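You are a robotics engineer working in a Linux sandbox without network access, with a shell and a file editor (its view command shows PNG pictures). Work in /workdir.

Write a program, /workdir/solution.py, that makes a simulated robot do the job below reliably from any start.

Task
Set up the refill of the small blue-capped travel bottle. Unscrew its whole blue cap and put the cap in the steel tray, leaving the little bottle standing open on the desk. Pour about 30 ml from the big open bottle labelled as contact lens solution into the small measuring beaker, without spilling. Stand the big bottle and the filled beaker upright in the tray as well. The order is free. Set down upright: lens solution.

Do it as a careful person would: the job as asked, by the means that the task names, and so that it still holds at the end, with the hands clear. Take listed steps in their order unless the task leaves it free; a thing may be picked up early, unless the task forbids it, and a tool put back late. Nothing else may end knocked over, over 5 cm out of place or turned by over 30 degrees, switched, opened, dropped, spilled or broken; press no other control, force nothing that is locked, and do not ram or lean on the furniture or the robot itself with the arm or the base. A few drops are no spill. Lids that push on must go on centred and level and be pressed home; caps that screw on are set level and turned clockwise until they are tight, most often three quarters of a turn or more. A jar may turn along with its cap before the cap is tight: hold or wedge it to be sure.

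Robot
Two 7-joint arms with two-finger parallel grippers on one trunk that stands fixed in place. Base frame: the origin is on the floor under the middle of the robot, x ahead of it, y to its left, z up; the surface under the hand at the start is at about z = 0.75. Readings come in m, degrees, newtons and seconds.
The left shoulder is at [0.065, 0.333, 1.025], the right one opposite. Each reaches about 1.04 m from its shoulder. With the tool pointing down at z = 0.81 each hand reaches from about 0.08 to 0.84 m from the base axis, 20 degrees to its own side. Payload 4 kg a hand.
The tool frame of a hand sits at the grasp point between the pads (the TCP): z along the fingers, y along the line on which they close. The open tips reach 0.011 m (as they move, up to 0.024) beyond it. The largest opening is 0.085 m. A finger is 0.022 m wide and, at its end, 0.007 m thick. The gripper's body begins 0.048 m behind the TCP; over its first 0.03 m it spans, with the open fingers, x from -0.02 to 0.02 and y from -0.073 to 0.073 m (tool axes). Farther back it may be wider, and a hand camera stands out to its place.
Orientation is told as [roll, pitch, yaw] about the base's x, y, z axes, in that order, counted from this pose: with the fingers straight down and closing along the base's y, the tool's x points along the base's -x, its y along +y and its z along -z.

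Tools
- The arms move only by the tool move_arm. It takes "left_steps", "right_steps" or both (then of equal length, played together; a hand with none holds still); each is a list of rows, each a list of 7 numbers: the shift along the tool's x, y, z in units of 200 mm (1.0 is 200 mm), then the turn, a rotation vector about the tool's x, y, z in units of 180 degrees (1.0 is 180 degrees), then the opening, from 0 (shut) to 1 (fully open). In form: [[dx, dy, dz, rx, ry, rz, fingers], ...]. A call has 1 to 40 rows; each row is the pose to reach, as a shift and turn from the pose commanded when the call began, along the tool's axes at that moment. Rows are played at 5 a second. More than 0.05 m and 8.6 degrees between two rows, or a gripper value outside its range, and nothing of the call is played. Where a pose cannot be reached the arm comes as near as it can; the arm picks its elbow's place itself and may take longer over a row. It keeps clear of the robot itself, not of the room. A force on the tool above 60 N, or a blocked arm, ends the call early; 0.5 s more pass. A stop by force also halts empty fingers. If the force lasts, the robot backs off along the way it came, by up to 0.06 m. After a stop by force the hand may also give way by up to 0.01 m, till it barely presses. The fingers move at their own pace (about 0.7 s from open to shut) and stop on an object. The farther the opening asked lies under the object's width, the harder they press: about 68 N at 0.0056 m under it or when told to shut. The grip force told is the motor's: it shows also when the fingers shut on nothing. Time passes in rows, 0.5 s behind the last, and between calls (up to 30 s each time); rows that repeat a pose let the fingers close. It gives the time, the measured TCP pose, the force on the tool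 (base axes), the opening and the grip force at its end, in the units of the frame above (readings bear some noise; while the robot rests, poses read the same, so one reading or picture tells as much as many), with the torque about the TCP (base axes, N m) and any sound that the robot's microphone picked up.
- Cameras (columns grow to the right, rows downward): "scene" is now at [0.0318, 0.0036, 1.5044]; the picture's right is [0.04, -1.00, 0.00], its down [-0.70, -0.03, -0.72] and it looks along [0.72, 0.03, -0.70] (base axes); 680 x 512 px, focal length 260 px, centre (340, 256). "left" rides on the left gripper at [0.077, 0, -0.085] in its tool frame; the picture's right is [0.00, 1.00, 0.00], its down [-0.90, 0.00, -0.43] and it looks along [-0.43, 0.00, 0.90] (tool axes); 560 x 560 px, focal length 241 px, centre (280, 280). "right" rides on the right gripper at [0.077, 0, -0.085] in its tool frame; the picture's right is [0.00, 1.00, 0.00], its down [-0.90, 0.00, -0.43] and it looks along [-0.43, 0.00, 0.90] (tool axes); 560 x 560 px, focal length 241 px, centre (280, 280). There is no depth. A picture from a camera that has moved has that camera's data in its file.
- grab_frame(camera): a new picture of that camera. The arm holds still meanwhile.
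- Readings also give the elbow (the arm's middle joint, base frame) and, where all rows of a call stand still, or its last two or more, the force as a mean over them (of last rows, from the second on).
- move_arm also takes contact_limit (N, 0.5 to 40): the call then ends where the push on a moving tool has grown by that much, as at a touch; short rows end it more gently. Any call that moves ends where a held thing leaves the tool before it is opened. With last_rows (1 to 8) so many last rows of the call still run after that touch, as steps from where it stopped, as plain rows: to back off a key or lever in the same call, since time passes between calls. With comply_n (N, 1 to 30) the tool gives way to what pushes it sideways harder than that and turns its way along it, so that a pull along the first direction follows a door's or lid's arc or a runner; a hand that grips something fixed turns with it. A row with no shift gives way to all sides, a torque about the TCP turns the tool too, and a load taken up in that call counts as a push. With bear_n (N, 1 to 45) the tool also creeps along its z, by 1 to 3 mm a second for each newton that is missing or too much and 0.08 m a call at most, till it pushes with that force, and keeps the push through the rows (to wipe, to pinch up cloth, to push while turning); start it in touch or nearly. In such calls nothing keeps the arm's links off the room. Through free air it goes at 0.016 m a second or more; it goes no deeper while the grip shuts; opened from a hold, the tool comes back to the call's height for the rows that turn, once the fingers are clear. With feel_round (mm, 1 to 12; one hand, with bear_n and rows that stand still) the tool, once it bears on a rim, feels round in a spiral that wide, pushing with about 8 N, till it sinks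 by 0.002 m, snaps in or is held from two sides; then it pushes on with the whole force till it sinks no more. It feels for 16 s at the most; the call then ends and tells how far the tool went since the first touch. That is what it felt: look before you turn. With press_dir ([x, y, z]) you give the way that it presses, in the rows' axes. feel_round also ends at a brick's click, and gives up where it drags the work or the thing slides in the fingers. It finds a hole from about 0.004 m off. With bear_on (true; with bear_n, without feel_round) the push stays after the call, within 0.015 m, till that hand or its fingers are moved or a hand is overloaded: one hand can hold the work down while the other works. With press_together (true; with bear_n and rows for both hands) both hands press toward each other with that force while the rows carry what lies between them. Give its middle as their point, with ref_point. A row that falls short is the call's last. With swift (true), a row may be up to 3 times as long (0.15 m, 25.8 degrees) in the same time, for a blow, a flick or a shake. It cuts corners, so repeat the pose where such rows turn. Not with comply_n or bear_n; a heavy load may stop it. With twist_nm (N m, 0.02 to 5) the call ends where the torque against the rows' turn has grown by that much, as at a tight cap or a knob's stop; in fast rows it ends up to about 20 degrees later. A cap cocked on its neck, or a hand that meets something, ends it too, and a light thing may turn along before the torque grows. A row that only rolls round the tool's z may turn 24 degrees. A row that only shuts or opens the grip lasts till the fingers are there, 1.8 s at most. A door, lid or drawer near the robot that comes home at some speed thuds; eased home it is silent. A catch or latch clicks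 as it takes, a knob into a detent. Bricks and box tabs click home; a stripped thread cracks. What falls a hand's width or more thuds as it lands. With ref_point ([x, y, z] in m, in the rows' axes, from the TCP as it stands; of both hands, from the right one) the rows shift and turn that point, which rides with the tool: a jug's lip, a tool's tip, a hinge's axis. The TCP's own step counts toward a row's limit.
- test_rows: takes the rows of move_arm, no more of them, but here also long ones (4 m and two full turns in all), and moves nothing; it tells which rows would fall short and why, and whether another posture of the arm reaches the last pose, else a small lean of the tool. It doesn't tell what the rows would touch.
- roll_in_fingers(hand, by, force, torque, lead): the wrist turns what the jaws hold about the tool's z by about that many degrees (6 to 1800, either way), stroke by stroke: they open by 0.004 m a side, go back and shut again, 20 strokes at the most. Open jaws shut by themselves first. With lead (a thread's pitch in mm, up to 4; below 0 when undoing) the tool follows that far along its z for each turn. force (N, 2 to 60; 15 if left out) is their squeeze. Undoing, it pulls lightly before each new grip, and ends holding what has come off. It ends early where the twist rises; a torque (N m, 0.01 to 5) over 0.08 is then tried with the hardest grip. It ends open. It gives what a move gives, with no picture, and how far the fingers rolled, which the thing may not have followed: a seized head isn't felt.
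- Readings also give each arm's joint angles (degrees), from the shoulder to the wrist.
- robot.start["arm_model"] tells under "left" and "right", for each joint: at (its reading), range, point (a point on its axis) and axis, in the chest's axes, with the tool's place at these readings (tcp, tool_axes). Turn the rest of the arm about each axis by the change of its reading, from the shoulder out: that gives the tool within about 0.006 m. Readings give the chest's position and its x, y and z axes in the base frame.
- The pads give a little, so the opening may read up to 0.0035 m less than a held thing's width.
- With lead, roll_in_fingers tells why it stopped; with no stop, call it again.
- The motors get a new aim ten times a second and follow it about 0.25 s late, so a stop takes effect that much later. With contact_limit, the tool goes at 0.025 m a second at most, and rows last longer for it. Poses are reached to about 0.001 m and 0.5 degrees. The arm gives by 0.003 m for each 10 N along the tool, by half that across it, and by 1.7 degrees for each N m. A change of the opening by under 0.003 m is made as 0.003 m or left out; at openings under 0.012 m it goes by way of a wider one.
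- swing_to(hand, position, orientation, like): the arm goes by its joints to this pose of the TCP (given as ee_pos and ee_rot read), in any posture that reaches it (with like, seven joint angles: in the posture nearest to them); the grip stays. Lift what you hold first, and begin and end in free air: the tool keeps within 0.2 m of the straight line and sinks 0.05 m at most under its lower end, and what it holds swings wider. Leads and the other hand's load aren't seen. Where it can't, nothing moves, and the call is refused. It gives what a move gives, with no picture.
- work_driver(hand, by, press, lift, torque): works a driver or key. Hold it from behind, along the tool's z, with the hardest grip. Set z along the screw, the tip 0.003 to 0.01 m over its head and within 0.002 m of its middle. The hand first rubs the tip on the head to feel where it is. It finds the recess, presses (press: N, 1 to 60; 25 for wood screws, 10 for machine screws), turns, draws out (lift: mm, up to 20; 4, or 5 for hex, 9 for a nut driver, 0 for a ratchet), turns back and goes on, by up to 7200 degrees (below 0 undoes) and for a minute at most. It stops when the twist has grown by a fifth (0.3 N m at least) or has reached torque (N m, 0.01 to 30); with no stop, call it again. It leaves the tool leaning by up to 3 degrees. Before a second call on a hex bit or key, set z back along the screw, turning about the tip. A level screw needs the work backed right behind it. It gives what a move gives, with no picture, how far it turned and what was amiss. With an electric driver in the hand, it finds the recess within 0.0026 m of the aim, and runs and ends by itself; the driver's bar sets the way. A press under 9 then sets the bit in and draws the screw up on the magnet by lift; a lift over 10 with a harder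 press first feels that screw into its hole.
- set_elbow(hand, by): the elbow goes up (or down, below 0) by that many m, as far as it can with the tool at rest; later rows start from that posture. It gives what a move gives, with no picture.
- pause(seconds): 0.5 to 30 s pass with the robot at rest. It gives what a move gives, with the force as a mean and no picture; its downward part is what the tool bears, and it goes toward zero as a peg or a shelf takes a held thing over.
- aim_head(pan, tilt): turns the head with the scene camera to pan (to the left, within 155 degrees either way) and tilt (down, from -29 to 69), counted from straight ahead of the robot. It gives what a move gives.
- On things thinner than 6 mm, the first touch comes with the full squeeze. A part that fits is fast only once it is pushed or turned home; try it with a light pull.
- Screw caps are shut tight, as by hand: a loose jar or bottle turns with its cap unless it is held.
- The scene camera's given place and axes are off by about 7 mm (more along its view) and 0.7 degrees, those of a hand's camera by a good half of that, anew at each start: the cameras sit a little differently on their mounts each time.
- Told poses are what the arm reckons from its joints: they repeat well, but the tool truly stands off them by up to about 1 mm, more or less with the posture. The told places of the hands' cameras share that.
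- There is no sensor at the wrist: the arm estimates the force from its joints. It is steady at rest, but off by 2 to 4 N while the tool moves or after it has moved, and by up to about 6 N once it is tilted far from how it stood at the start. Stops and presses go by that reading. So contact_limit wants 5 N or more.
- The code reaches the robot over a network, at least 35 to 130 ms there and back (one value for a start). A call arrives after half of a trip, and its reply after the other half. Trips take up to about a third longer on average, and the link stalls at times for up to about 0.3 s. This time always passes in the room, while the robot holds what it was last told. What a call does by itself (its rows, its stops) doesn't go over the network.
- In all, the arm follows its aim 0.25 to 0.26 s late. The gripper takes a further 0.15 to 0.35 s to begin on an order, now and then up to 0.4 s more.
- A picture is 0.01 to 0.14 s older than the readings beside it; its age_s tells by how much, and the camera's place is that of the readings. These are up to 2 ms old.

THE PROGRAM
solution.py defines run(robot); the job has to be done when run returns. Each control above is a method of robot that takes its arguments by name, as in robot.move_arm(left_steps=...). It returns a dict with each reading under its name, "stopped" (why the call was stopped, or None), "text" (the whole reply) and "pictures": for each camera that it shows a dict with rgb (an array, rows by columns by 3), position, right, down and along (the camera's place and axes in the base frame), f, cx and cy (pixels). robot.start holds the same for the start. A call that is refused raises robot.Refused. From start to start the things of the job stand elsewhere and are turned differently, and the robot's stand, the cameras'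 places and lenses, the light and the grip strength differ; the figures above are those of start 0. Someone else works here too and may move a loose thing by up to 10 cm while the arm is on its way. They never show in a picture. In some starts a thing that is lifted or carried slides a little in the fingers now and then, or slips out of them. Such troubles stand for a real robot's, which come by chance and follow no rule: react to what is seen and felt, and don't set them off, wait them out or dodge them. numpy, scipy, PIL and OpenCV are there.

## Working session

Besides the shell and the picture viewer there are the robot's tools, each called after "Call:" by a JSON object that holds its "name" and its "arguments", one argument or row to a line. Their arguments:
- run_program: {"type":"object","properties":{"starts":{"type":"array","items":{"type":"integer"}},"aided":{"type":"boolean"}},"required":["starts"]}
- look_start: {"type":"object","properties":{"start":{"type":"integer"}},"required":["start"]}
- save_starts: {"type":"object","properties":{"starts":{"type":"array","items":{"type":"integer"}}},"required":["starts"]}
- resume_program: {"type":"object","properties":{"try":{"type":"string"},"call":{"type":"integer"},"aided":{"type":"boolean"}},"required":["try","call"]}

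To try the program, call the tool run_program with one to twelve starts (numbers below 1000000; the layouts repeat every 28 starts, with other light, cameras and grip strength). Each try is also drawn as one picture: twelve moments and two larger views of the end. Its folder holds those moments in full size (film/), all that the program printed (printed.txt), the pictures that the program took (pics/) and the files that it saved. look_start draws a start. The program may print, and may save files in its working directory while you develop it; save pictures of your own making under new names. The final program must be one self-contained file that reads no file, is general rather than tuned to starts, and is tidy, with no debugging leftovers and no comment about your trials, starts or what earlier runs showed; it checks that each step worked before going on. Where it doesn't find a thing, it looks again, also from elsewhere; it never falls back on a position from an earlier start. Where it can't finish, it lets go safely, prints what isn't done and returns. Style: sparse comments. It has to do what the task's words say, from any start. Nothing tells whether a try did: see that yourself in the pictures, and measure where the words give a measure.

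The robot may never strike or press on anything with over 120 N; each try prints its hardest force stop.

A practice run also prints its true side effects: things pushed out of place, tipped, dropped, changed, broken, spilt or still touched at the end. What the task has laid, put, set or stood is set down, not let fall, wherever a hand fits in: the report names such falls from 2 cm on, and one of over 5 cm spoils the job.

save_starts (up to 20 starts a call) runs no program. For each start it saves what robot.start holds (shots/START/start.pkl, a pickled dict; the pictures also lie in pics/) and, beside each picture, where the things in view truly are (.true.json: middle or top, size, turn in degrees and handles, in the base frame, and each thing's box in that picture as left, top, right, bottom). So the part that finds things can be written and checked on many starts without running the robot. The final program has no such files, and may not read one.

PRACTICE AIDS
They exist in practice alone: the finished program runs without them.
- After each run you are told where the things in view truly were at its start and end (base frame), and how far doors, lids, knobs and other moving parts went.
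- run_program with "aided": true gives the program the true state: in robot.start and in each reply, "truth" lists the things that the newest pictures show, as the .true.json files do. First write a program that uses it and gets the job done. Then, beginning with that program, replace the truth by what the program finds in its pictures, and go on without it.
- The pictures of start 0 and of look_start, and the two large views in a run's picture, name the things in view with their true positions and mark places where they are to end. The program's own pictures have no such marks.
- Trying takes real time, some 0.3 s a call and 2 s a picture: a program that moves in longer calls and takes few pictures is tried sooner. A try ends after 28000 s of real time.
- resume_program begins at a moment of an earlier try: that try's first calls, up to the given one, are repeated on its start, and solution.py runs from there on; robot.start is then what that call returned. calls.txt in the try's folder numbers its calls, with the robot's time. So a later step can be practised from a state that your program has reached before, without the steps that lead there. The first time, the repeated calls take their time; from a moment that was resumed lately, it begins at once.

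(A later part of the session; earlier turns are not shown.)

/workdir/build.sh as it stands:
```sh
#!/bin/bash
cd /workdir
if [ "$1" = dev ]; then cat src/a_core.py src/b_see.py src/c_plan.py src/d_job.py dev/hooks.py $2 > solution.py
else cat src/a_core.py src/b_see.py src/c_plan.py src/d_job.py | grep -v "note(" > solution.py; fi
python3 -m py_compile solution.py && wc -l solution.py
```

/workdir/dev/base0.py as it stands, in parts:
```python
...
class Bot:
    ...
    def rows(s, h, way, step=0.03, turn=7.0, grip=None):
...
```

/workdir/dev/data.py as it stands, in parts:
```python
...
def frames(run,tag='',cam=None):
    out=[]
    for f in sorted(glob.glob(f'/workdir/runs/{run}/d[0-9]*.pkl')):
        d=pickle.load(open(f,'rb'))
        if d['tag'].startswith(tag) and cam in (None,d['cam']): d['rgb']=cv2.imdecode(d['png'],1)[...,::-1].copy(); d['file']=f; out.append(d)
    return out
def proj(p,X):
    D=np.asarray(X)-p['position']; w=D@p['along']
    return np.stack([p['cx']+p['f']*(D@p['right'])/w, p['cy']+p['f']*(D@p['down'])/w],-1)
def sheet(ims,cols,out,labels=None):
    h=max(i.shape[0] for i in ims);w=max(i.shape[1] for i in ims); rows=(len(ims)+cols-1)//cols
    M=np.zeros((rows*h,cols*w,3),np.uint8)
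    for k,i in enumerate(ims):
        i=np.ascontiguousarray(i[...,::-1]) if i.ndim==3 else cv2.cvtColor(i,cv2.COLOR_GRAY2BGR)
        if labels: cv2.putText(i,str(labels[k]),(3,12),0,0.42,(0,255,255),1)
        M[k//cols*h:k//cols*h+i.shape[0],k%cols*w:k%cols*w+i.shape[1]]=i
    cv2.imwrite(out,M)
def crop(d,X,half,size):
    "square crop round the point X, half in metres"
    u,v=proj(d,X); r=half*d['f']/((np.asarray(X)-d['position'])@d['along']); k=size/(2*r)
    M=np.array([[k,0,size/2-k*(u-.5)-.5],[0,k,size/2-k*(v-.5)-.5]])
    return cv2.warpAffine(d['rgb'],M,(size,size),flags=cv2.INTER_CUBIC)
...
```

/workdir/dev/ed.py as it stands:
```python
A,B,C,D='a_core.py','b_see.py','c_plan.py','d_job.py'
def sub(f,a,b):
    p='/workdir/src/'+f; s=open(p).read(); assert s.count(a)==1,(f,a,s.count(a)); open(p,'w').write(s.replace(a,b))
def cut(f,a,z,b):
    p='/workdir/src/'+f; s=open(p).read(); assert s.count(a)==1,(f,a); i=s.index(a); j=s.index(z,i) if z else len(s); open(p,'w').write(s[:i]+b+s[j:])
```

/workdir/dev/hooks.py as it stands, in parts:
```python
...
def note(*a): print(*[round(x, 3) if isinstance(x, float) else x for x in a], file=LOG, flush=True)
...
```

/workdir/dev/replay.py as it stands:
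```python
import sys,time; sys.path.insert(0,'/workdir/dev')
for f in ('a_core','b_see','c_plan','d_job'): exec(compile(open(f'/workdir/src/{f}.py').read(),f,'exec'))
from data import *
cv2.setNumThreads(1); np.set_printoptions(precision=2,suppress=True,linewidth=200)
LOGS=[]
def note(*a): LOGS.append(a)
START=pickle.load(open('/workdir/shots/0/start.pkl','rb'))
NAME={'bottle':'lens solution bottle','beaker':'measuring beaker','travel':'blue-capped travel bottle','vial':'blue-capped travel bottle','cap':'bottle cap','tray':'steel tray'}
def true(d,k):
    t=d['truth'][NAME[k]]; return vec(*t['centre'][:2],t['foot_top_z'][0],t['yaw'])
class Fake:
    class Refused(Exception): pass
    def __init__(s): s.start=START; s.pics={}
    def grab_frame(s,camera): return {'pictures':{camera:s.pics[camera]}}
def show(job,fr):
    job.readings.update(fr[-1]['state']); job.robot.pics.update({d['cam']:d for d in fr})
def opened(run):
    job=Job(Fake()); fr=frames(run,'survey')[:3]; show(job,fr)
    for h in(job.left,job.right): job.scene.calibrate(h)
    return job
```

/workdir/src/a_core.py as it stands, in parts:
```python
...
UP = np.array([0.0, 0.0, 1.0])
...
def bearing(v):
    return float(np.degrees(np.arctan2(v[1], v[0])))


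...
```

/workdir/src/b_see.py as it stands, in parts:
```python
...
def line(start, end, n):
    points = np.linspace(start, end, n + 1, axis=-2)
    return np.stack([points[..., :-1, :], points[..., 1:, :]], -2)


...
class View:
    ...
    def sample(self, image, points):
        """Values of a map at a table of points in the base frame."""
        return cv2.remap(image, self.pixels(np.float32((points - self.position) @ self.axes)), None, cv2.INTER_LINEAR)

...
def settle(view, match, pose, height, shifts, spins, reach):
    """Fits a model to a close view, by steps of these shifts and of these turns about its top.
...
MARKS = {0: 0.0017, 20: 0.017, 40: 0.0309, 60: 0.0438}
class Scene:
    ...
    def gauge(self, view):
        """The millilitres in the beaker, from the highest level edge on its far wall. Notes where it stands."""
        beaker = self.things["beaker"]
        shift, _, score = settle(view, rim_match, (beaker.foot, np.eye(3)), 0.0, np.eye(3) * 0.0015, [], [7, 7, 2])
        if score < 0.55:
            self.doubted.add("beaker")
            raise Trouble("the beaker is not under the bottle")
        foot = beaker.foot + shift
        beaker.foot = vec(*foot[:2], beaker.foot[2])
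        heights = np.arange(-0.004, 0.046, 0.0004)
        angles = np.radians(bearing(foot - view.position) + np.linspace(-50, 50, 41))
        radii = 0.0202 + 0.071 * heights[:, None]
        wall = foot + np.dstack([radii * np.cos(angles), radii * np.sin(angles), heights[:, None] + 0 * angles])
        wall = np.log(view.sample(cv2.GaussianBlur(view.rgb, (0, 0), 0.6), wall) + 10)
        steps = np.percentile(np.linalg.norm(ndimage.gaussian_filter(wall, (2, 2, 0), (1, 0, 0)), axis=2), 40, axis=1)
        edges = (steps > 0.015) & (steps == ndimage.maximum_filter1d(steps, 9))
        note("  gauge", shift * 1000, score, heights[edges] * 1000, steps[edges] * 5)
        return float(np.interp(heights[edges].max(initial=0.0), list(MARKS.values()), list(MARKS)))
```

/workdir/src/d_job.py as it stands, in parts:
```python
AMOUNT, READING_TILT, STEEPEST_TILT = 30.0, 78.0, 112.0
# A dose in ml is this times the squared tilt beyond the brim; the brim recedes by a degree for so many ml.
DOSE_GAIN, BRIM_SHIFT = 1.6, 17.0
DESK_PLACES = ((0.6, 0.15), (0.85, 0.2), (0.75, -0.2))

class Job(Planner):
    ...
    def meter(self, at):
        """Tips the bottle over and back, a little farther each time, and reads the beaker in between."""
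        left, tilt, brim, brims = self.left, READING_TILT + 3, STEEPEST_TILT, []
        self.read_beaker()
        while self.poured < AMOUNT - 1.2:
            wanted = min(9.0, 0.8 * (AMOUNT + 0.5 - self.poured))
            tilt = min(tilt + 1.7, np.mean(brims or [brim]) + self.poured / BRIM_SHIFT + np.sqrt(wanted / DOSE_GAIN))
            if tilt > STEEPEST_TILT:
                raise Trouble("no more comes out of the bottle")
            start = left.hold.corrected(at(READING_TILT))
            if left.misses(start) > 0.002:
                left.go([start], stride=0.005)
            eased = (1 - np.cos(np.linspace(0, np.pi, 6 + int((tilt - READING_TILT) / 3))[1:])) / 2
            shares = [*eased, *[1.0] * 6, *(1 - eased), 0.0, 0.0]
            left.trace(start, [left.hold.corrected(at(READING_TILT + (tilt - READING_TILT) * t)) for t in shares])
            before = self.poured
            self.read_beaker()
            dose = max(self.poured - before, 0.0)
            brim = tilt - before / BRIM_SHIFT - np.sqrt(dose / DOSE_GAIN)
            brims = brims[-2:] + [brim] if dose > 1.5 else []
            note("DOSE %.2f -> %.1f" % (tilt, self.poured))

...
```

View /workdir/v/a.png

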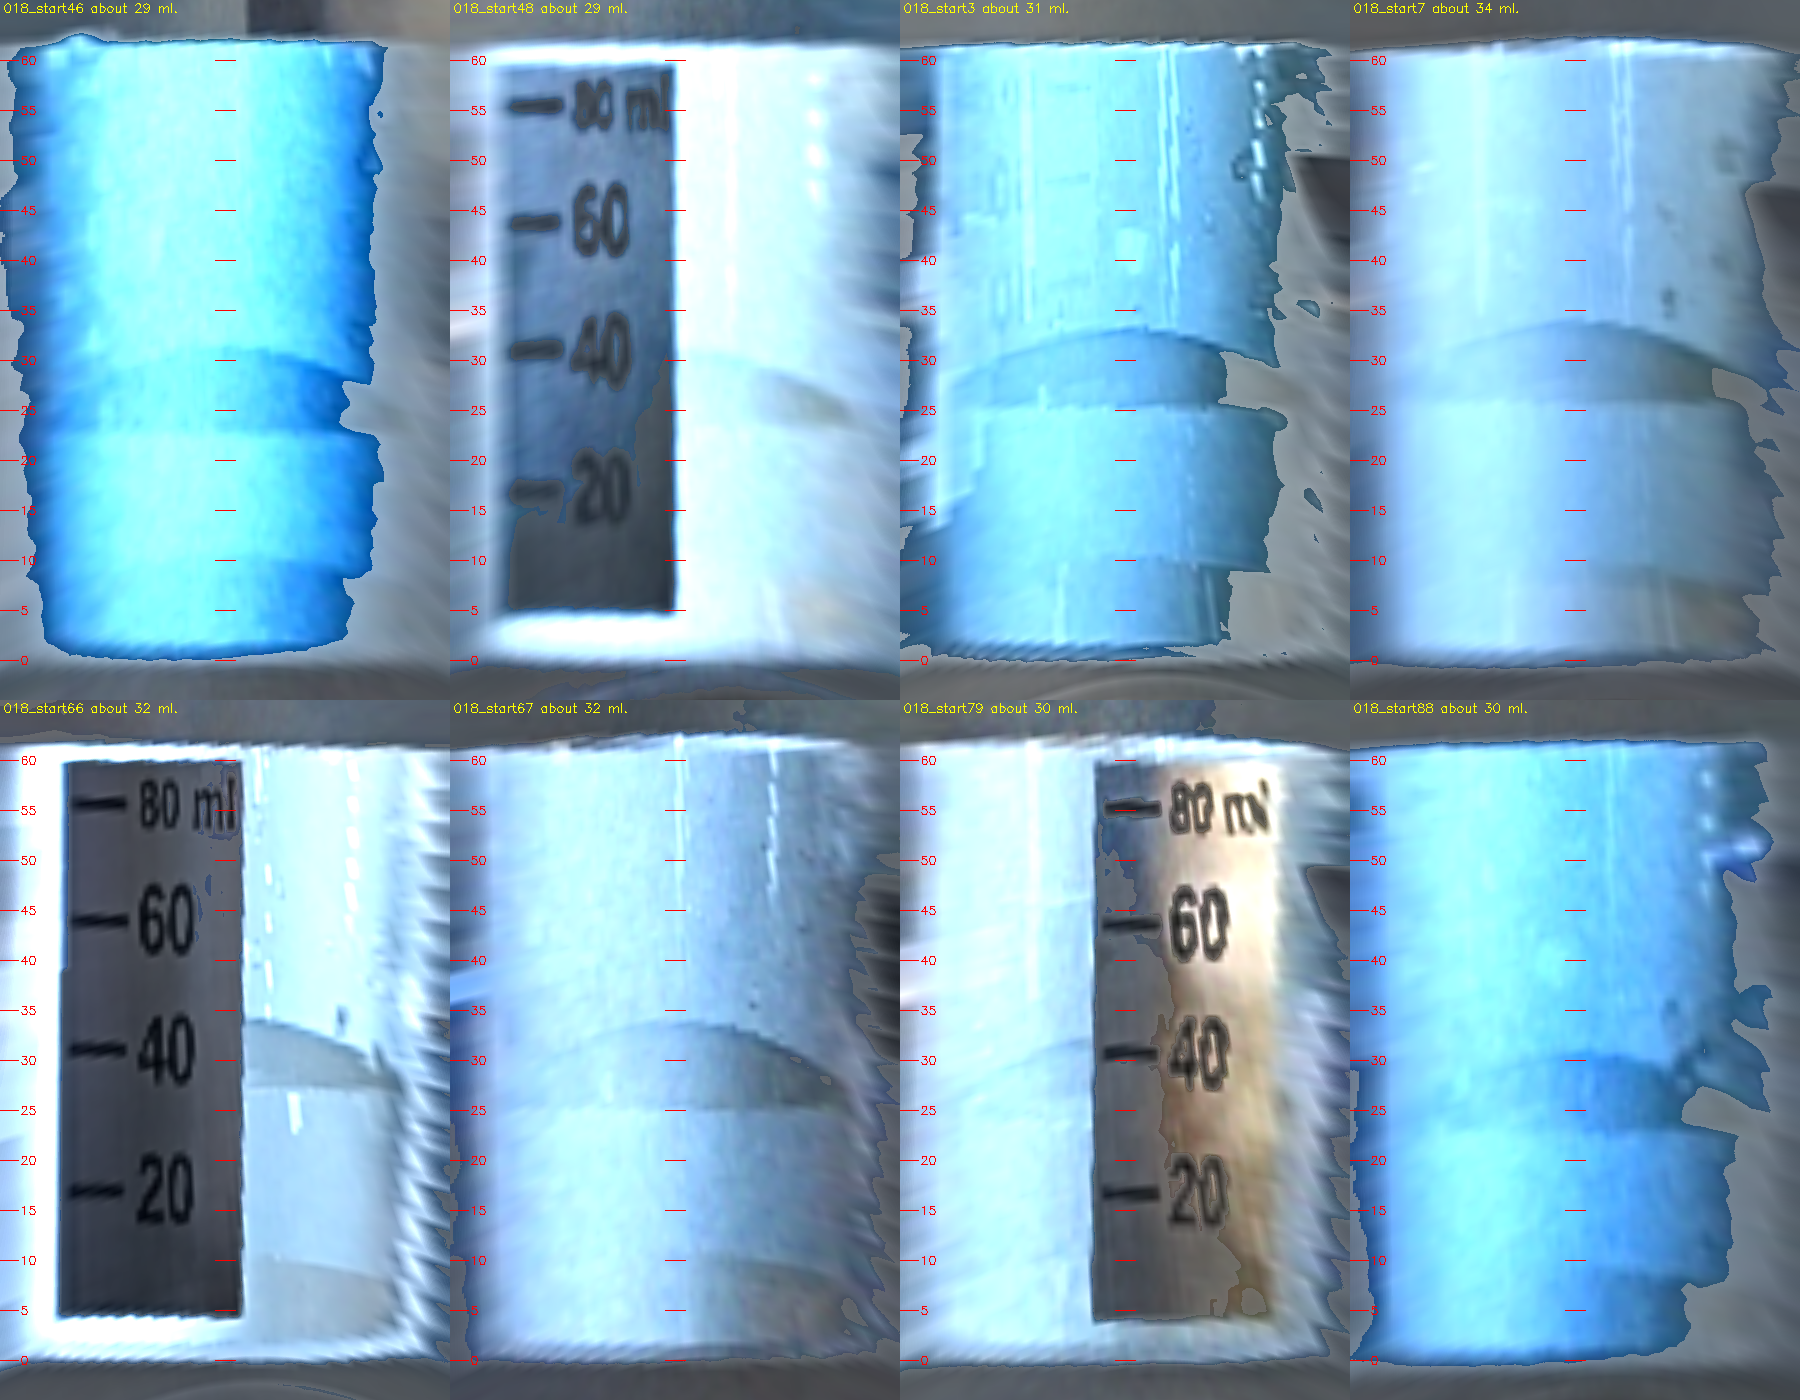

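```bash
cd /workdir; for s in 66 88 79 7; do echo "== $s"; grep -E "gauge" runs/018_start$s/log.txt | tail -n 6 | cut -c1-200; grep -E "look beaker|find beaker" runs/018_start$s/log.txt | tail -n 4 | cut -c1-150; done; cd dev; cat > s2.py <<'E'
from data import *
ims=[];lab=[]
for r in sys.argv[1:]:
    for d in frames(r,'read_beaker')[-6:]:
        t=d['truth']['measuring beaker']['centre']; ims.append(crop(d,t,0.05,260)); lab.append(r[9:]+' '+d['file'][-7:-4])
sheet(ims,6,'/workdir/v/a.png',lab)
E
python3 s2.py 018_start{66,88,79,7}
```

```text
== 66
[57 l 373s]   gauge [0.    0.    0.375] 1.142 [0.4] [0.421]
[58 l 379s]   gauge [0.    0.    0.188] 1.143 [1.2 7.6] [0.331 0.254]
[59 l 386s]   gauge [0.    0.    0.188] 1.169 [ 3.2 11.2 14. ] [0.341 0.094 0.264]
[60 l 392s]   gauge [ 0.    -0.188  0.375] 1.152 [ 4.4 18.4 21.6] [0.335 0.084 0.193]
[61 l 399s]   gauge [0.    0.    0.375] 1.166 [ 5.2 19.2 22. ] [0.306 0.106 0.269]
[62 l 405s]   gauge [-0.188  0.     0.375] 1.123 [ 6.  25.2] [0.304 0.251]
[31 r 277s]   look beaker [0.001 0.001 0.   ] 0.965
[38 r 296s]   look beaker [ 0.    -0.001  0.   ] 0.998
find beaker 0.008 False [ 0.537 -0.017  0.753  0.   ] [0.746 0.891 0.936] 0.913
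find beaker 0.008 False [ 0.537 -0.017  0.753  0.   ] [0.705 0.695 0.832] 0.769
== 88
[59 l 376s]   gauge [-0.188  0.     0.75 ] 1.124 [0.8] [0.459]
[60 l 383s]   gauge [0.188 0.    0.563] 1.131 [0.4] [0.433]
[61 l 389s]   gauge [0.    0.    0.938] 1.137 [0.8] [0.441]
[62 l 396s]   gauge [0.    0.    0.938] 1.171 [0.4] [0.279]
[63 l 403s]   gauge [-0.188  0.     0.75 ] 1.189 [ 4.8 12.  17.6] [0.235 0.087 0.124]
[64 l 410s]   gauge [0.    0.    1.125] 1.126 [ 6.4 18.4 21.6 24. ] [0.212 0.081 0.14  0.139]
[24 l 124s]   look beaker [0.001 0.    0.   ] 0.938
find beaker 0.008 False [0.548 0.154 0.753 0.   ] [0.955 0.807 0.901] 0.928
find beaker 0.008 False [0.548 0.154 0.753 0.   ] [0.918 0.804 0.89 ] 0.904
find beaker 0.008 False [0.547 0.154 0.753 0.   ] [0.841 0.764 0.837] 0.839
== 79
[56 l 399s]   gauge [0.    0.    1.312] 1.188 [0.] [0.574]
[57 l 404s]   gauge [-0.188 -0.188  1.125] 1.171 [-0.4] [0.547]
[58 l 410s]   gauge [0.    0.    1.125] 1.163 [0. 4.] [0.386 0.171]
[59 l 417s]   gauge [-0.188  0.188  1.312] 1.214 [0.8 3.6] [0.393 0.19 ]
[60 l 423s]   gauge [0.    0.188 1.312] 1.157 [ 4.  12.8 16.8] [0.332 0.107 0.183]
[61 l 430s]   gauge [ 0.188 -0.563  0.938] 1.19 [ 5.6 19.6 22.  24. ] [0.307 0.122 0.194 0.202]
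[32 r 270s]   look beaker [0.001 0.    0.   ] 0.954
find beaker 0.008 False [0.494 0.072 0.753 0.   ] [0.803 0.948 0.874] 0.911
find beaker 0.008 False [0.493 0.072 0.753 0.   ] [0.83  0.967 0.869] 0.918
find beaker 0.008 False [0.493 0.072 0.753 0.   ] [0.77  0.82  0.693] 0.795
== 7
[75 l 489s]   gauge [0.    0.188 1.312] 1.089 [0.4] [0.415]
[76 l 495s]   gauge [ 0.    -0.188  1.5  ] 1.058 [0.] [0.434]
[77 l 501s]   gauge [0.    0.    1.312] 1.138 [1.2] [0.279]
[78 l 507s]   gauge [0.    0.188 1.688] 1.104 [ 3.2 14.4] [0.212 0.173]
[79 l 513s]   gauge [ 0.    -0.188  1.125] 1.141 [ 5.2 18.4 22.4] [0.199 0.114 0.175]
[80 l 520s]   gauge [0.    0.    1.312] 1.113 [ 6.4 22.  26.4] [0.23  0.121 0.194]
find beaker 0.008 False [0.447 0.115 0.753 0.   ] [0.003 0.912 0.848] 0.88
find beaker 0.008 False [0.447 0.115 0.753 0.   ] [0.02  0.924 0.844] 0.884
find beaker 0.008 False [0.447 0.115 0.753 0.   ] [0.025 0.919 0.699] 0.809
find beaker 0.008 False [0.447 0.115 0.753 0.   ] [0.001 0.827 0.709] 0.768
```

View /workdir/v/a.png

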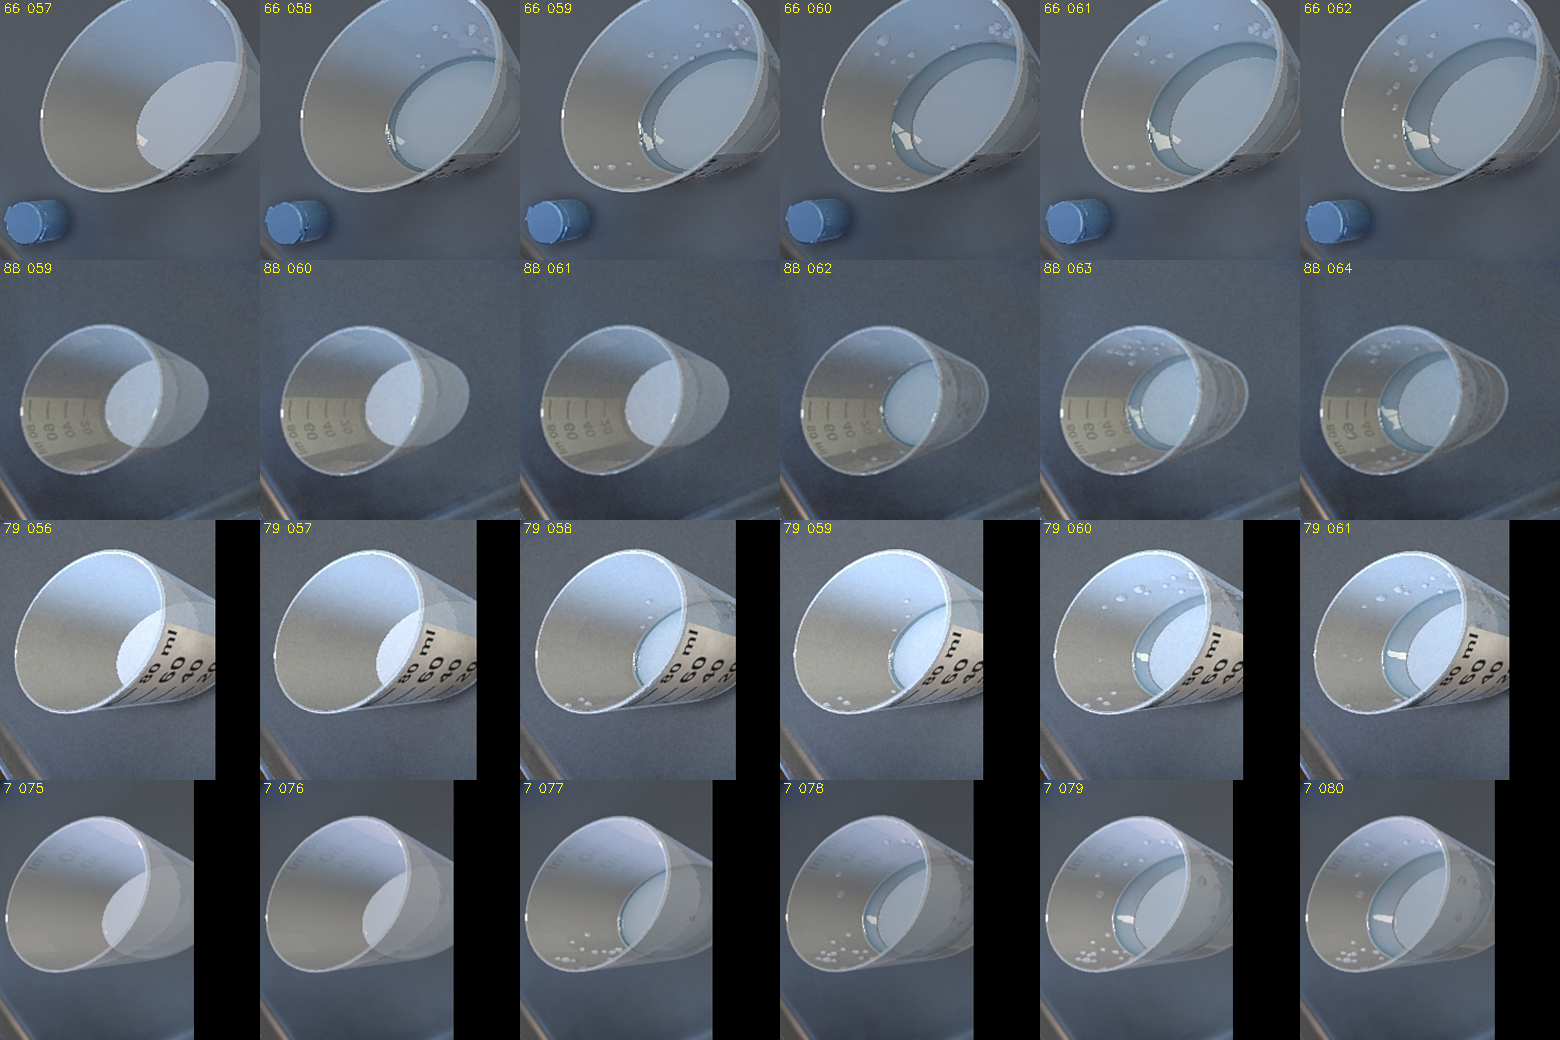

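```bash
cd /workdir/dev; cat > g5.py <<'E'
from replay import *
ims=[];lab=[]
for r in sys.argv[1:]:
    d=frames(r,'read_beaker')[-1]
    job=Job(Fake()); show(job,[d]); job.scene.mounts=d['mounts']
    view=job.scene.view('left',masked=False); foot=d['things']['beaker'][0].copy()
    shift,_,score=settle(view,rim_match,(foot,np.eye(3)),0.0,np.eye(3)*0.0015,[],[7,7,2]); foot=foot+shift
    H=np.arange(0.046,-0.004,-0.0001); A=np.radians(bearing(foot-view.position)+np.linspace(-70,70,300)); rad=0.0202+0.071*H[:,None]
    im=view.sample(view.rgb,foot+np.dstack([rad*np.cos(A),rad*np.sin(A),H[:,None]+0*A])); med=np.median(im)
    im=np.uint8(np.clip((im-med)*3+140,0,255)).copy()
    for h in range(0,46,5): y=int((46-h)*10); cv2.line(im,(0,y),(12,y),(255,0,0),1); cv2.line(im,(145,y),(155,y),(255,0,0),1); cv2.putText(im,str(h),(14,y+4),0,0.4,(255,0,0))
    e=view.position-foot; print(r,np.round(foot*1000,1),d['truth']['measuring beaker']['centre'],'elev %.0f dist %.0f'%(np.degrees(np.arctan2(e[2]-.024,np.hypot(*e[:2])+.022)),1000*np.linalg.norm(e)),proj(d,foot+UP*.03))
    ims.append(im); lab.append(r)
sheet(ims,4,'/workdir/v/a.png',lab)
E
python3 g5.py 018_start{46,48,3,7,66,67,79,88}
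```

```text
018_start46 [431.1  75.7 753.9] [0.431, 0.075, 0.785] elev 61 dist 169 [449.27 181.85]
018_start48 [501.5 207.1 753.2] [0.501, 0.207, 0.785] elev 61 dist 177 [450.99 186.94]
018_start3 [499.4 130.2 755.1] [0.499, 0.13, 0.785] elev 61 dist 168 [448.99 184.45]
018_start7 [448.  112.3 754.3] [0.448, 0.112, 0.785] elev 55 dist 165 [498.97 195.55]
018_start66 [542.6 -14.9 753.4] [0.542, -0.016, 0.785] elev 62 dist 169 [443.59 178.18]
018_start67 [ 501.8 -106.6  753.8] [0.503, -0.107, 0.785] elev 59 dist 174 [445.02 187.96]
018_start79 [491.6  75.5 753.9] [0.492, 0.074, 0.785] elev 55 dist 165 [492.15 202.02]
018_start88 [548.  153.9 754.1] [0.548, 0.154, 0.785] elev 60 dist 179 [449.66 192.82]
```

View /workdir/v/a.png

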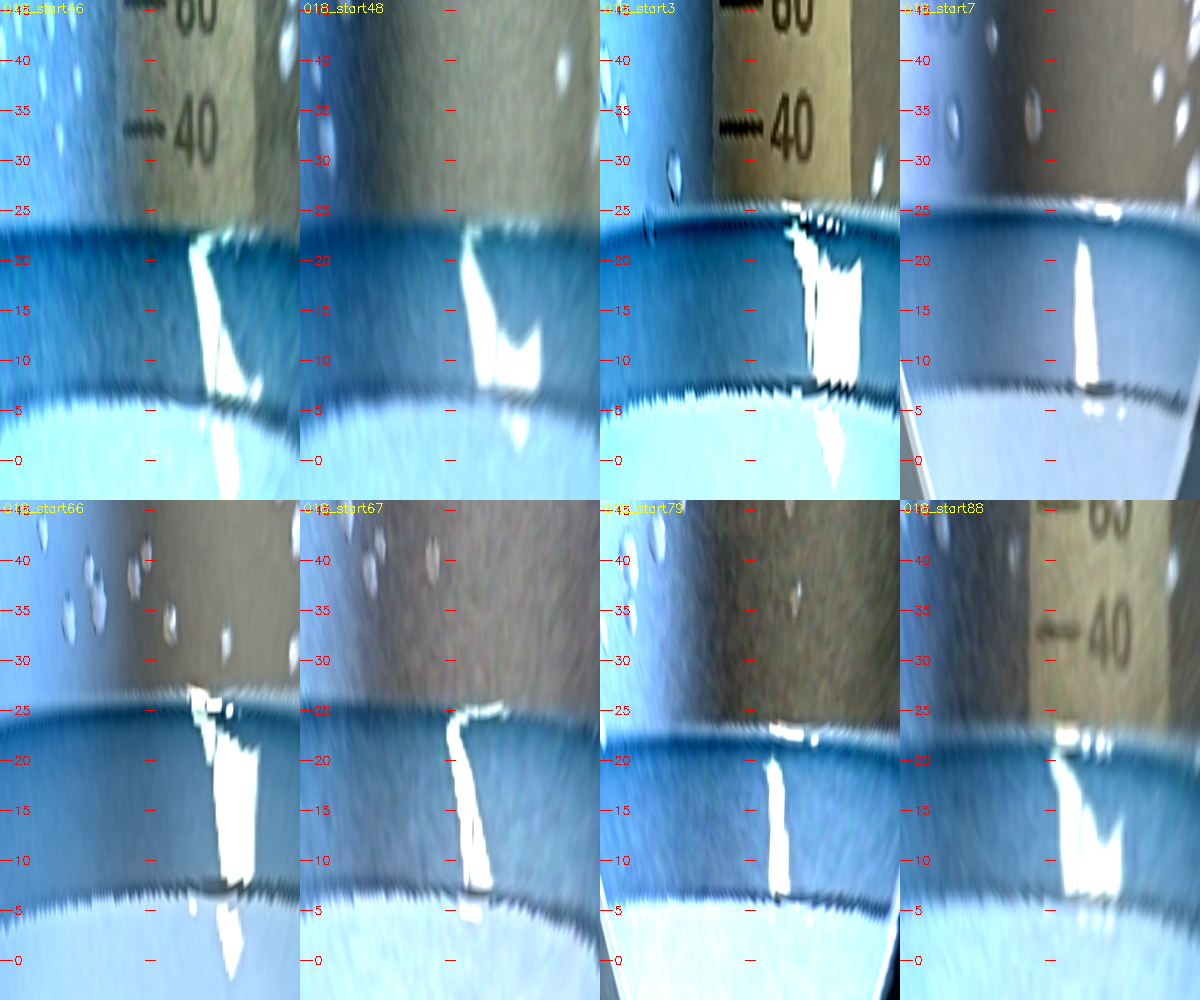

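```bash
cd /workdir/dev; cat > g6.py <<'E'
from replay import *
SIDE=dict(zip([46,48,3,7,66,67,79,88],[23,23.5,25.3,26,27.3,25.2,24.2,23.2]))
def prof(d,sig):
    job=Job(Fake()); show(job,[d]); job.scene.mounts=d['mounts']
    view=job.scene.view('left',masked=False); foot=d['things']['beaker'][0].copy()
    shift,_,score=settle(view,rim_match,(foot,np.eye(3)),0.0,np.eye(3)*0.0015,[],[7,7,2]); foot=foot+shift
    heights = np.arange(-0.004, 0.046, 0.0004)
    angles = np.radians(bearing(foot - view.position) + np.linspace(-50, 50, 41))
    radii = 0.0202 + 0.071 * heights[:, None]
    wall = foot + np.dstack([radii * np.cos(angles), radii * np.sin(angles), heights[:, None] + 0 * angles])
    wall = np.log(view.sample(cv2.GaussianBlur(view.rgb, (0, 0), 0.6), wall) + 10)
    return heights*1000,np.percentile(np.linalg.norm(ndimage.gaussian_filter(wall, (sig, 2, 0), (1, 0, 0)), axis=2), 40, axis=1)
for r in sys.argv[1:]:
    fr=frames(r,'read_beaker'); rows=[]
    for d in fr:
        h,s=prof(d,2); top=h[s>0.015].max(initial=0); pk=h[(s>0.015)&(s==ndimage.maximum_filter1d(s,9))].max(initial=0)
        rows.append('%.1f/%.1f(%.0f)'%(pk,top,1000*s[h>top+2].max()))
    print(r,SIDE.get(int(r[9:])) if r[:3]=='018' else '',*rows[-8:],flush=True)
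E
python3 g6.py 018_start{46,48,3,7,66,67,79,88} & python3 g6.py 015_start{28,31,33,35,42,46,48,50} > /tmp/a.txt; wait; cat /tmp/a.txt
```

```text
018_start46 23 0.8/3.2(6) 1.2/3.2(7) 1.2/3.2(5) 1.2/3.2(6) 0.8/3.2(4) 8.0/9.6(6) 14.4/16.0(7) 23.2/24.4(5)
018_start48 23.5 1.2/3.2(1) 1.2/3.2(1) 1.2/3.2(1) 0.8/2.8(2) 1.2/3.2(2) 10.8/12.4(4) 19.2/20.4(3) 23.6/24.4(4)
018_start3 25.3 0.8/2.8(7) 0.8/2.8(4) 0.8/2.8(5) 0.8/2.4(5) 4.4/6.8(3) 11.6/13.6(4) 18.8/21.2(3) 24.4/26.8(2)
018_start7 26 0.4/2.0(1) 0.4/2.0(1) 0.4/2.0(1) 0.0/2.0(1) 1.2/4.8(3) 14.4/16.4(1) 22.4/23.2(1) 26.4/27.2(1)
018_start66 27.3 0.4/2.4(1) 0.4/2.0(1) 0.4/2.0(1) 7.6/8.8(6) 14.0/15.2(4) 21.6/22.8(1) 22.0/23.2(3) 25.2/26.8(5)
018_start67 25.2 0.4/2.4(2) 1.2/2.4(2) 0.4/2.0(2) 1.2/4.4(2) 10.0/11.6(4) 15.2/18.0(2) 20.8/23.2(2) 25.6/26.8(3)
018_start79 24.2 0.0/1.6(2) 0.0/2.0(2) 0.0/2.0(2) 0.0/2.0(2) 4.0/5.2(4) 3.6/6.4(3) 16.8/17.6(2) 24.0/24.8(2)
018_start88 23.2 0.8/3.2(4) 0.8/2.8(6) 0.8/3.2(5) 0.4/2.4(7) 0.8/2.8(6) 0.4/5.6(8) 17.6/18.4(5) 24.0/24.8(5)
015_start28  0.8/2.4(2) 0.4/2.0(1) 0.8/2.4(1) 0.4/2.0(2) 0.8/2.4(2) 6.4/8.0(3) 12.8/14.8(3) 22.4/23.6(2)
015_start31  2.0/3.6(2) 2.0/4.0(1) 2.0/3.6(2) 4.8/6.8(2) 10.4/12.0(4) 17.6/18.8(2) 19.2/20.8(6) 25.6/27.6(3)
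015_start33  0.4/2.4(1) 0.4/2.4(1) 0.8/2.8(1) 3.6/4.8(2) 9.2/11.2(1) 18.8/20.4(1) 21.2/23.2(1) 23.2/25.2(1)
015_start35  0.8/2.8(1) 0.4/2.4(2) 0.8/2.8(2) 0.8/2.8(2) 0.4/2.4(2) 12.8/14.0(2) 20.8/21.6(2) 22.4/23.6(2)
015_start42  1.6/3.2(1) 1.6/3.2(1) 1.6/3.2(1) 1.6/3.2(1) 4.8/6.8(2) 8.0/10.0(2) 17.2/19.2(2) 23.2/25.2(2)
015_start46 
015_start48  0.8/1.2(4) 0.4/0.8(4) 0.8/1.2(3) 0.8/1.2(4) 0.0/0.0(10) 4.0/6.0(2) 12.4/14.4(1) 22.4/24.0(1)
015_start50  0.8/2.8(3) 0.8/2.8(4) 0.8/2.4(5) 0.8/2.4(4) 0.8/2.4(7) 7.6/9.6(9) 14.4/16.4(4) 23.2/24.8(5)
```

```bash
cd /workdir/dev; python3 - <<'E'
from ed import *
cut(B,"        edges = (steps > 0.015) & (steps",None,'''        level = heights[steps > 0.015].max(initial=0.0) - 0.0012
        note("  gauge", shift * 1000, score, level * 1000)
        return float(np.interp(level, list(MARKS.values()), list(MARKS)))
''')
sub(D,"""# A dose in ml is this times the squared tilt beyond the brim; the brim recedes by a degree for so many ml.
DOSE_GAIN, BRIM_SHIFT = 1.6, 17.0
""","""# Tipped so far beyond its brim, the bottle gives about 1 ml a row, and so many more on the way there and back.
BEYOND_BRIM, ON_THE_WAY = 2.4, 3.7
# The brim recedes by a degree for so many ml.
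BRIM_SHIFT = 17.0
""")
sub(D,"""        while self.poured < AMOUNT - 1.2:
            wanted = min(9.0, 0.8 * (AMOUNT + 0.5 - self.poured))
            tilt = min(tilt + 1.7, np.mean(brims or [brim]) + self.poured / BRIM_SHIFT + np.sqrt(wanted / DOSE_GAIN))
""","""        while self.poured < AMOUNT - ON_THE_WAY / 2:
            dwell = int(np.clip(AMOUNT - self.poured - ON_THE_WAY, 0, 6))
            tilt = min(tilt + 1.5, np.mean(brims or [brim]) + self.poured / BRIM_SHIFT + BEYOND_BRIM)
""")
sub(D,"*[1.0] * 6, *(1 - eased)","*[1.0] * dwell, *(1 - eased)")
sub(D,"np.sqrt(dose / DOSE_GAIN)","BEYOND_BRIM * np.sqrt(dose / (dwell + ON_THE_WAY))")
sub(D,'''note("DOSE %.2f -> %.1f" % (tilt, self.poured))''','''note("DOSE %.2f x%d -> %.1f" % (tilt, dwell, self.poured))''')
E
cd ..; for s in 46 7; do grep -nE "hold bottle|TROUBLE|^DO |down|grip" runs/018_start$s/log.txt | sed -n '/DO pour/,$p' | head -42 | cut -c1-150; done; grep -B6 -A12 "TROUBLE" runs/018_start67/log.txt | cut -c1-170
```

```text
100:DO pour bottle
103:grip body 0.043 56.9 [-0.5, 0.4, -0.6]
104:[56 l 364s]   hold bottle [ 0.244  0.25  -2.122] 0.965 0.865
105:[57 l 365s]   hold bottle [-25.411  -0.      8.655] 0.207 0.982
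106:TROUBLE the bottle has slid in the fingers
107:[58 l 366s]   hold bottle [-25.169  -0.      8.594] 1.057 0.969
108:down stopped in row 8 (left hand): the force on the tool changed by as much [ 0.    -0.     0.001] [-0.8, -0.1, 0.2] 0.043
117:DO pour bottle
120:grip body 0.043 56.3 [-0.7, 0.0, -1.4]
121:[64 l 414s]   hold bottle [-0.12  -0.5   -2.547] 1.034 0.934
122:[65 l 415s]   hold bottle [-0.12  -0.5   -2.547] 0.996 0.896
123:[66 l 417s]   hold bottle [-7.151  0.    -5.947] 0.295 0.994
124:[67 l 419s]   hold bottle [-7.151  0.    -5.947] 1.065 0.965
125:[68 l 422s]   hold bottle [-7.394  0.125 -5.886] 0.95 0.85
126:TROUBLE the bottle has slid in the fingers
127:[69 l 423s]   hold bottle [-7.151  0.125 -5.947] 0.962 0.862
128:[70 l 427s]   hold bottle [-7.151 -0.125 -5.947] 1.081 0.981
129:[71 l 429s]   hold bottle [-7.151  0.    -5.947] 1.087 0.987
130:[72 l 431s]   hold bottle [-6.908 -0.125 -6.007] 1.123 1.023
131:down stopped in row 7 (left hand): the force on the tool changed by as much [ 0.    -0.     0.002] [-2.3, -0.1, 1.1] 0.043
140:DO pour bottle
143:grip body 0.043 58.3 [-0.8, 1.4, 0.9]
144:[78 l 477s]   hold bottle [ 0.365  0.125 -2.668] 0.974 0.874
145:[79 l 478s]   hold bottle [ 0.304  0.125 -1.879] 0.973 0.889
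146:[80 l 480s]   hold bottle [ 0.486  0.125 -2.183] 0.935 0.83
147:[81 l 485s]   hold bottle [ 0.486  0.375 -2.183] 0.951 0.851
148:[82 l 488s]   hold bottle [ 0.548  0.375 -2.971] 0.783 0.683
149:[83 l 490s]   hold bottle [ 0.609  0.375 -3.759] 0.732 0.647
150:[84 l 492s]   hold bottle [ 0.245  0.375 -3.153] 0.659 0.559
152:  hold bottle [ 0.305  0.375 -2.91 ] 0.67 0.572
154:  hold bottle [ 0.245  0.25  -3.153] 0.686 0.586
157:  hold bottle [ 0.305  0.375 -2.91 ] 0.673 0.576
160:  hold bottle [ 0.245  0.375 -3.153] 0.678 0.578
163:  hold bottle [ 0.305  0.375 -2.91 ] 0.677 0.581
166:  hold bottle [ 0.487  0.25  -3.213] 0.702 0.602
169:  hold bottle [ 0.305  0.375 -2.91 ] 0.696 0.603
172:  hold bottle [ 0.305  0.375 -2.91 ] 0.695 0.594
175:  hold bottle [ 0.062  0.25  -2.85 ] 0.688 0.588
178:  hold bottle [ 0.365  0.25  -2.668] 0.703 0.607
180:[95 l 545s]   hold bottle [-0.364  0.5   -0.425] 0.702 0.653
181:[96 l 547s]   hold bottle [ 0.244  0.375 -2.122] 0.811 0.711
182:[97 l 551s]   hold bottle [ 0.304  0.375 -1.879] 0.984 0.884
83:DO pour bottle
86:grip body 0.043 57.8 [1.7, 2.6, 1.1]
87:[44 l 360s]   hold bottle [ 1.519 -0.375 -4.684] 1.049 0.949
88:[45 l 361s]   hold bottle [ 1.519 -0.625 -4.684] 1.045 0.95
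89:[46 l 364s]   hold bottle [-4.618 -0.5   -8.061] 1.127 0.48
90:[47 l 366s]   hold bottle [-9.773 -0.5   -9.279] 1.068 0.371
91:TROUBLE the bottle has slid in the fingers
92:[48 l 368s]   hold bottle [-9.996 -0.625 -9.004] 1.076 0.365
93:[49 l 370s]   hold bottle [-9.996 -0.375 -9.004] 1.088 0.568
94:[50 l 372s]   hold bottle [-9.996 -0.375 -9.004] 1.113 0.579
95:down stopped in row 7 (left hand): the force on the tool changed by as much [-0.    -0.001  0.002] [1.7, 2.2, 0.7] 0.042
104:DO pour bottle
107:grip body 0.043 57.6 [1.6, 2.5, 2.5]
108:[56 l 410s]   hold bottle [ 1.715 -0.5   -5.208] 1.0 0.9
109:[57 l 412s]   hold bottle [-30.49   -0.5     1.696] 0.118 0.979
110:TROUBLE the bottle has slid in the fingers
111:[58 l 414s]   hold bottle [-30.738  -0.5     1.722] 1.094 0.994
112:down stopped in row 7 (left hand): the force on the tool changed by as much [ 0.    -0.001  0.001] [2.5, 2.0, 2.5] 0.043
121:DO pour bottle
124:grip body 0.043 57.6 [0.7, 2.4, 1.9]
125:[64 l 453s]   hold bottle [ 0.911 -0.625 -2.546] 1.098 0.998
126:[65 l 455s]   hold bottle [ 0.911 -0.625 -2.546] 1.099 0.986
127:[66 l 457s]   hold bottle [ 0.669 -0.625 -2.486] 1.087 0.987
128:[67 l 459s]   hold bottle [ 0.669 -0.75  -2.486] 1.057 0.957
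129:[68 l 463s]   hold bottle [ 0.486 -0.5   -2.183] 0.833 0.733
130:[69 l 465s]   hold bottle [ 0.183 -0.5   -2.365] 0.748 0.648
131:[70 l 467s]   hold bottle [-0.667 -0.375 -0.607] 0.656 0.553
133:  hold bottle [-0.484 -0.375 -0.91 ] 0.651 0.548
135:  hold bottle [-0.484 -0.5   -0.91 ] 0.663 0.563
138:  hold bottle [-0.662 -0.5   -7.822] 0.588 0.488
141:  hold bottle [-0.844 -0.5   -7.519] 0.565 0.465
144:  hold bottle [-1.087 -0.5   -7.459] 0.587 0.487
147:  hold bottle [-0.905 -0.5   -7.762] 0.569 0.463
150:  hold bottle [-1.087 -0.5   -7.459] 0.561 0.461
153:  hold bottle [-0.844 -0.625 -7.519] 0.57 0.46
156:  hold bottle [-0.662 -0.5   -7.822] 0.575 0.478
159:  hold bottle [-1.513 -0.5   -5.034] 0.515 0.405
161:[81 l 521s]   hold bottle [-0.844 -0.5   -7.519] 0.743 0.612
162:[82 l 523s]   hold bottle [-0.966 -0.625 -5.943] 0.838 0.738
163:[83 l 527s]   hold bottle [-0.724 -0.625 -6.003] 1.041 0.941
164:[84 l 529s]   hold bottle [-0.542 -0.5   -6.306] 1.068 0.968
165:[85 l 532s]   hold bottle [-0.542 -0.375 -6.306] 1.071 0.971
find travel None False [ 0.877 -0.08   0.75   0.   ] [0.107 1.17  0.748] 0.959
  plan stand the big bottle in the tray left c1.8 cl0.018 az-25 dip58 lift0.046
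DO put bottle
[5 l 55s]   look bottle [-0.002  0.001  0.   ] 0.922
[6 l 56s]   look bottle [ 0.001 -0.     0.   ] 0.523
grip neck 0.025 52.7 [0.8, -2.2, 3.1]
TROUBLE the left hand did not get there (stopped in row 3 (left hand): the held thing left the tool; the commanded pose is now the measured one)
[7 l 76s] [8 r 76s] [9 s 76s] tray 3 [[ 0.519 -0.179  0.75  90.   ]
 [ 0.521 -0.179  0.75  90.599]
 [ 0.52  -0.179  0.75  90.   ]] [0.953 1.008 0.921]
find bottle 0.008 False [ 0.816 -0.018  0.75  99.354] [0.827 0.835 0.716] 0.831
find beaker 0.008 False [ 0.792 -0.24   0.75   0.   ] [0.81  0.964 0.7  ] 0.887
find travel 0.008 False [ 0.878 -0.082  0.75   0.   ] [0.064 1.153 0.815] 0.984
  plan stand the big bottle in the tray right c0.9 cl0.029 az23 dip58 lift0.046
DO put bottle
[10 r 94s]   look bottle [-0.003  0.003  0.   ] 0.935
[11 r 96s]   look bottle [0. 0. 0.] 0.706
grip neck 0.025 52.8 [-1.2, 2.1, 3.5]
[12 s 103s]   tray check 0.953 0.953
```

```bash
cd /workdir; grep -B14 -A3 -m1 "TROUBLE" runs/015_start48/log.txt | cut -c1-170; ./build.sh; awk 'length>120{print FILENAME":"FNR": "length": "$0}' src/*.py | grep -v "note(" | cut -c1-220; python3 -m pyflakes solution.py 2>&1 | head
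```

```text
stroke 0.022 [-0.581 -0.847  0.327] [-3.4, -0.6, -0.7] [0.33, 0.01, -0.05] [0.522 0.298 0.877]
stroke 0.024 [-0.981 -0.847  1.327] [-0.9, 0.2, 0.2] [0.18, 0.22, 0.32] [0.522 0.298 0.877]
stroke 0.025 [-0.481 -0.847  2.027] [-2.3, -0.6, -1.5] [0.47, 0.22, -0.05] [0.522 0.298 0.877]
stroke 0.022 [-0.781 -1.147  2.727] [-3.9, 0.0, -0.7] [0.17, -0.13, -0.06] [0.522 0.299 0.878]
  pull 2.128 0.022
stroke 0.023 [-0.081 -1.047  2.627] [-4.3, 0.8, 0.0] [0.36, -0.26, -0.08] [0.523 0.299 0.877]
  pull 2.543 0.023
stroke 0.025 [-0.281 -2.247  3.127] [-3.7, -1.8, 0.7] [0.27, 0.14, 0.02] [0.522 0.299 0.877]
  pull 1.083 0.025
off? None 0.025
[41 s 255s]   tray check 0.82 0.82
cap down 3.278 0.016
down stopped in row 5 (right hand): the force on the tool changed by as muc [ 0.    -0.001  0.006] [0.8, 0.9, -0.1] 0.025
[42 r 275s]   look cap [0.005 0.007 0.   ] 0.47
[43 l 293s] [44 l 295s] [45 l 297s] [46 l 299s] TROUBLE the left hand did not get there (stopped in row 7 (left hand): the held thing left the tool; the commanded pose is
[47 l 313s] [48 r 313s] [49 s 313s] tray 3 [[ 0.519  0.136  0.75  90.599]
 [ 0.521  0.129  0.75  90.599]
 [ 0.523  0.133  0.75  90.599]] [0.81  0.816 0.852]
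1545 solution.py
src/a_core.py:170: 121:             Q = Q + np.degrees(J @ np.linalg.solve(J.transpose(0, 2, 1) @ J + 1e-4 * np.eye(6), miss[..., None]))[..., 0]
src/a_core.py:229: 129:     return np.maximum(np.abs((x - cx) * c + (y - cy) * s) - TRAY_HALVES[0], np.abs((y - cy) * c - (x - cx) * s) - TRAY_HALVES[1])
src/a_core.py:450: 122:                 np.minimum.at(least, which, np.where(clear > 0, crowding(clear) + straining(self.chain.slack(Q)), np.inf))
src/b_see.py:149: 121:         return [cv2.remap(image, pixels, None, cv2.INTER_LINEAR) for image in (self.view.map(View.tint), self.view.free)]
src/b_see.py:159: 121:         return (np.clip((outside - inside) * outside / (0.17 * outside ** 2 + 0.008), -1, 1) * free * also_free).mean(-1)
src/b_see.py:201: 127:     return 0.6 * neck_match(s) + 0.3 * s.edge(s.sides(flask(0.01), flask(0.16), 7)) + 0.1 * s.edge(s.half(flask(0.003, 16), 1))
src/c_plan.py:41: 127:     return [raised(backed((top, first), 0.1)), backed((top, first), 0.1), (top, first), (top, last), backed((top, last), 0.06)]
src/c_plan.py:84: 121:                     poses = inward + [backed(grasp, up=lift), backed(down, up=lift - goal.foot[2] + thing.foot[2]), down,
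src/c_plan.py:120: 124:                        for off in range(-60, 61, 12) for dip in dips for spot, cost in spots for spin in range(-90, 91, 30)]
src/c_plan.py:135: 121:                     for spot, cost in self.desk_spots(thing.foot - heading(radial) * 0.06) for off in range(-90, 91, 30)]
src/c_plan.py:158: 151:             stations.append(Route(unscrewing_poses(foot, spin @ aim(az, 90)), ahead * 5 + up * 15 + lean / 20, foot=foot, az=az, lean=lean, spin=spin))
src/c_plan.py:172: 121:                 routes.append(Route(poses, station.cost + abs(az - radial) / 80 + abs(dip - 21) / 8 + (lift - LIFT) * 30,
src/c_plan.py:205: 139:                         routes.append(Route(poses, abs(abs(sideways) - 58) / 20 + abs(spin) / 90 + abs(dip - 12) / 12 + (lift - 0.04) * 30,
src/c_plan.py:225: 124:             return self.plan_raising("vial", [(home, 0.0)] + [(spot, cost + 2) for spot, cost in self.desk_spots(home)[1:]])
src/c_plan.py:234: 125:         for (goal, cost), az, (lean, about), lift in itertools.product(spots, range(-180, 180, 20), leans, (0.0, 0.1, 0.17)):
src/d_job.py:258: 125:                 steps.append((f"stand the {kind} up again", [], functools.partial(self.plan_raising, kind, spots), self.put))
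src/d_job.py:305: 133:                 self.things[thing.kind] = Thing(thing.kind, (*(p + R @ hand.hold.foot)[:2], DESK), bearing(R @ hand.hold.axes[:, 0]))
python3.13: No module named pyflakes
```

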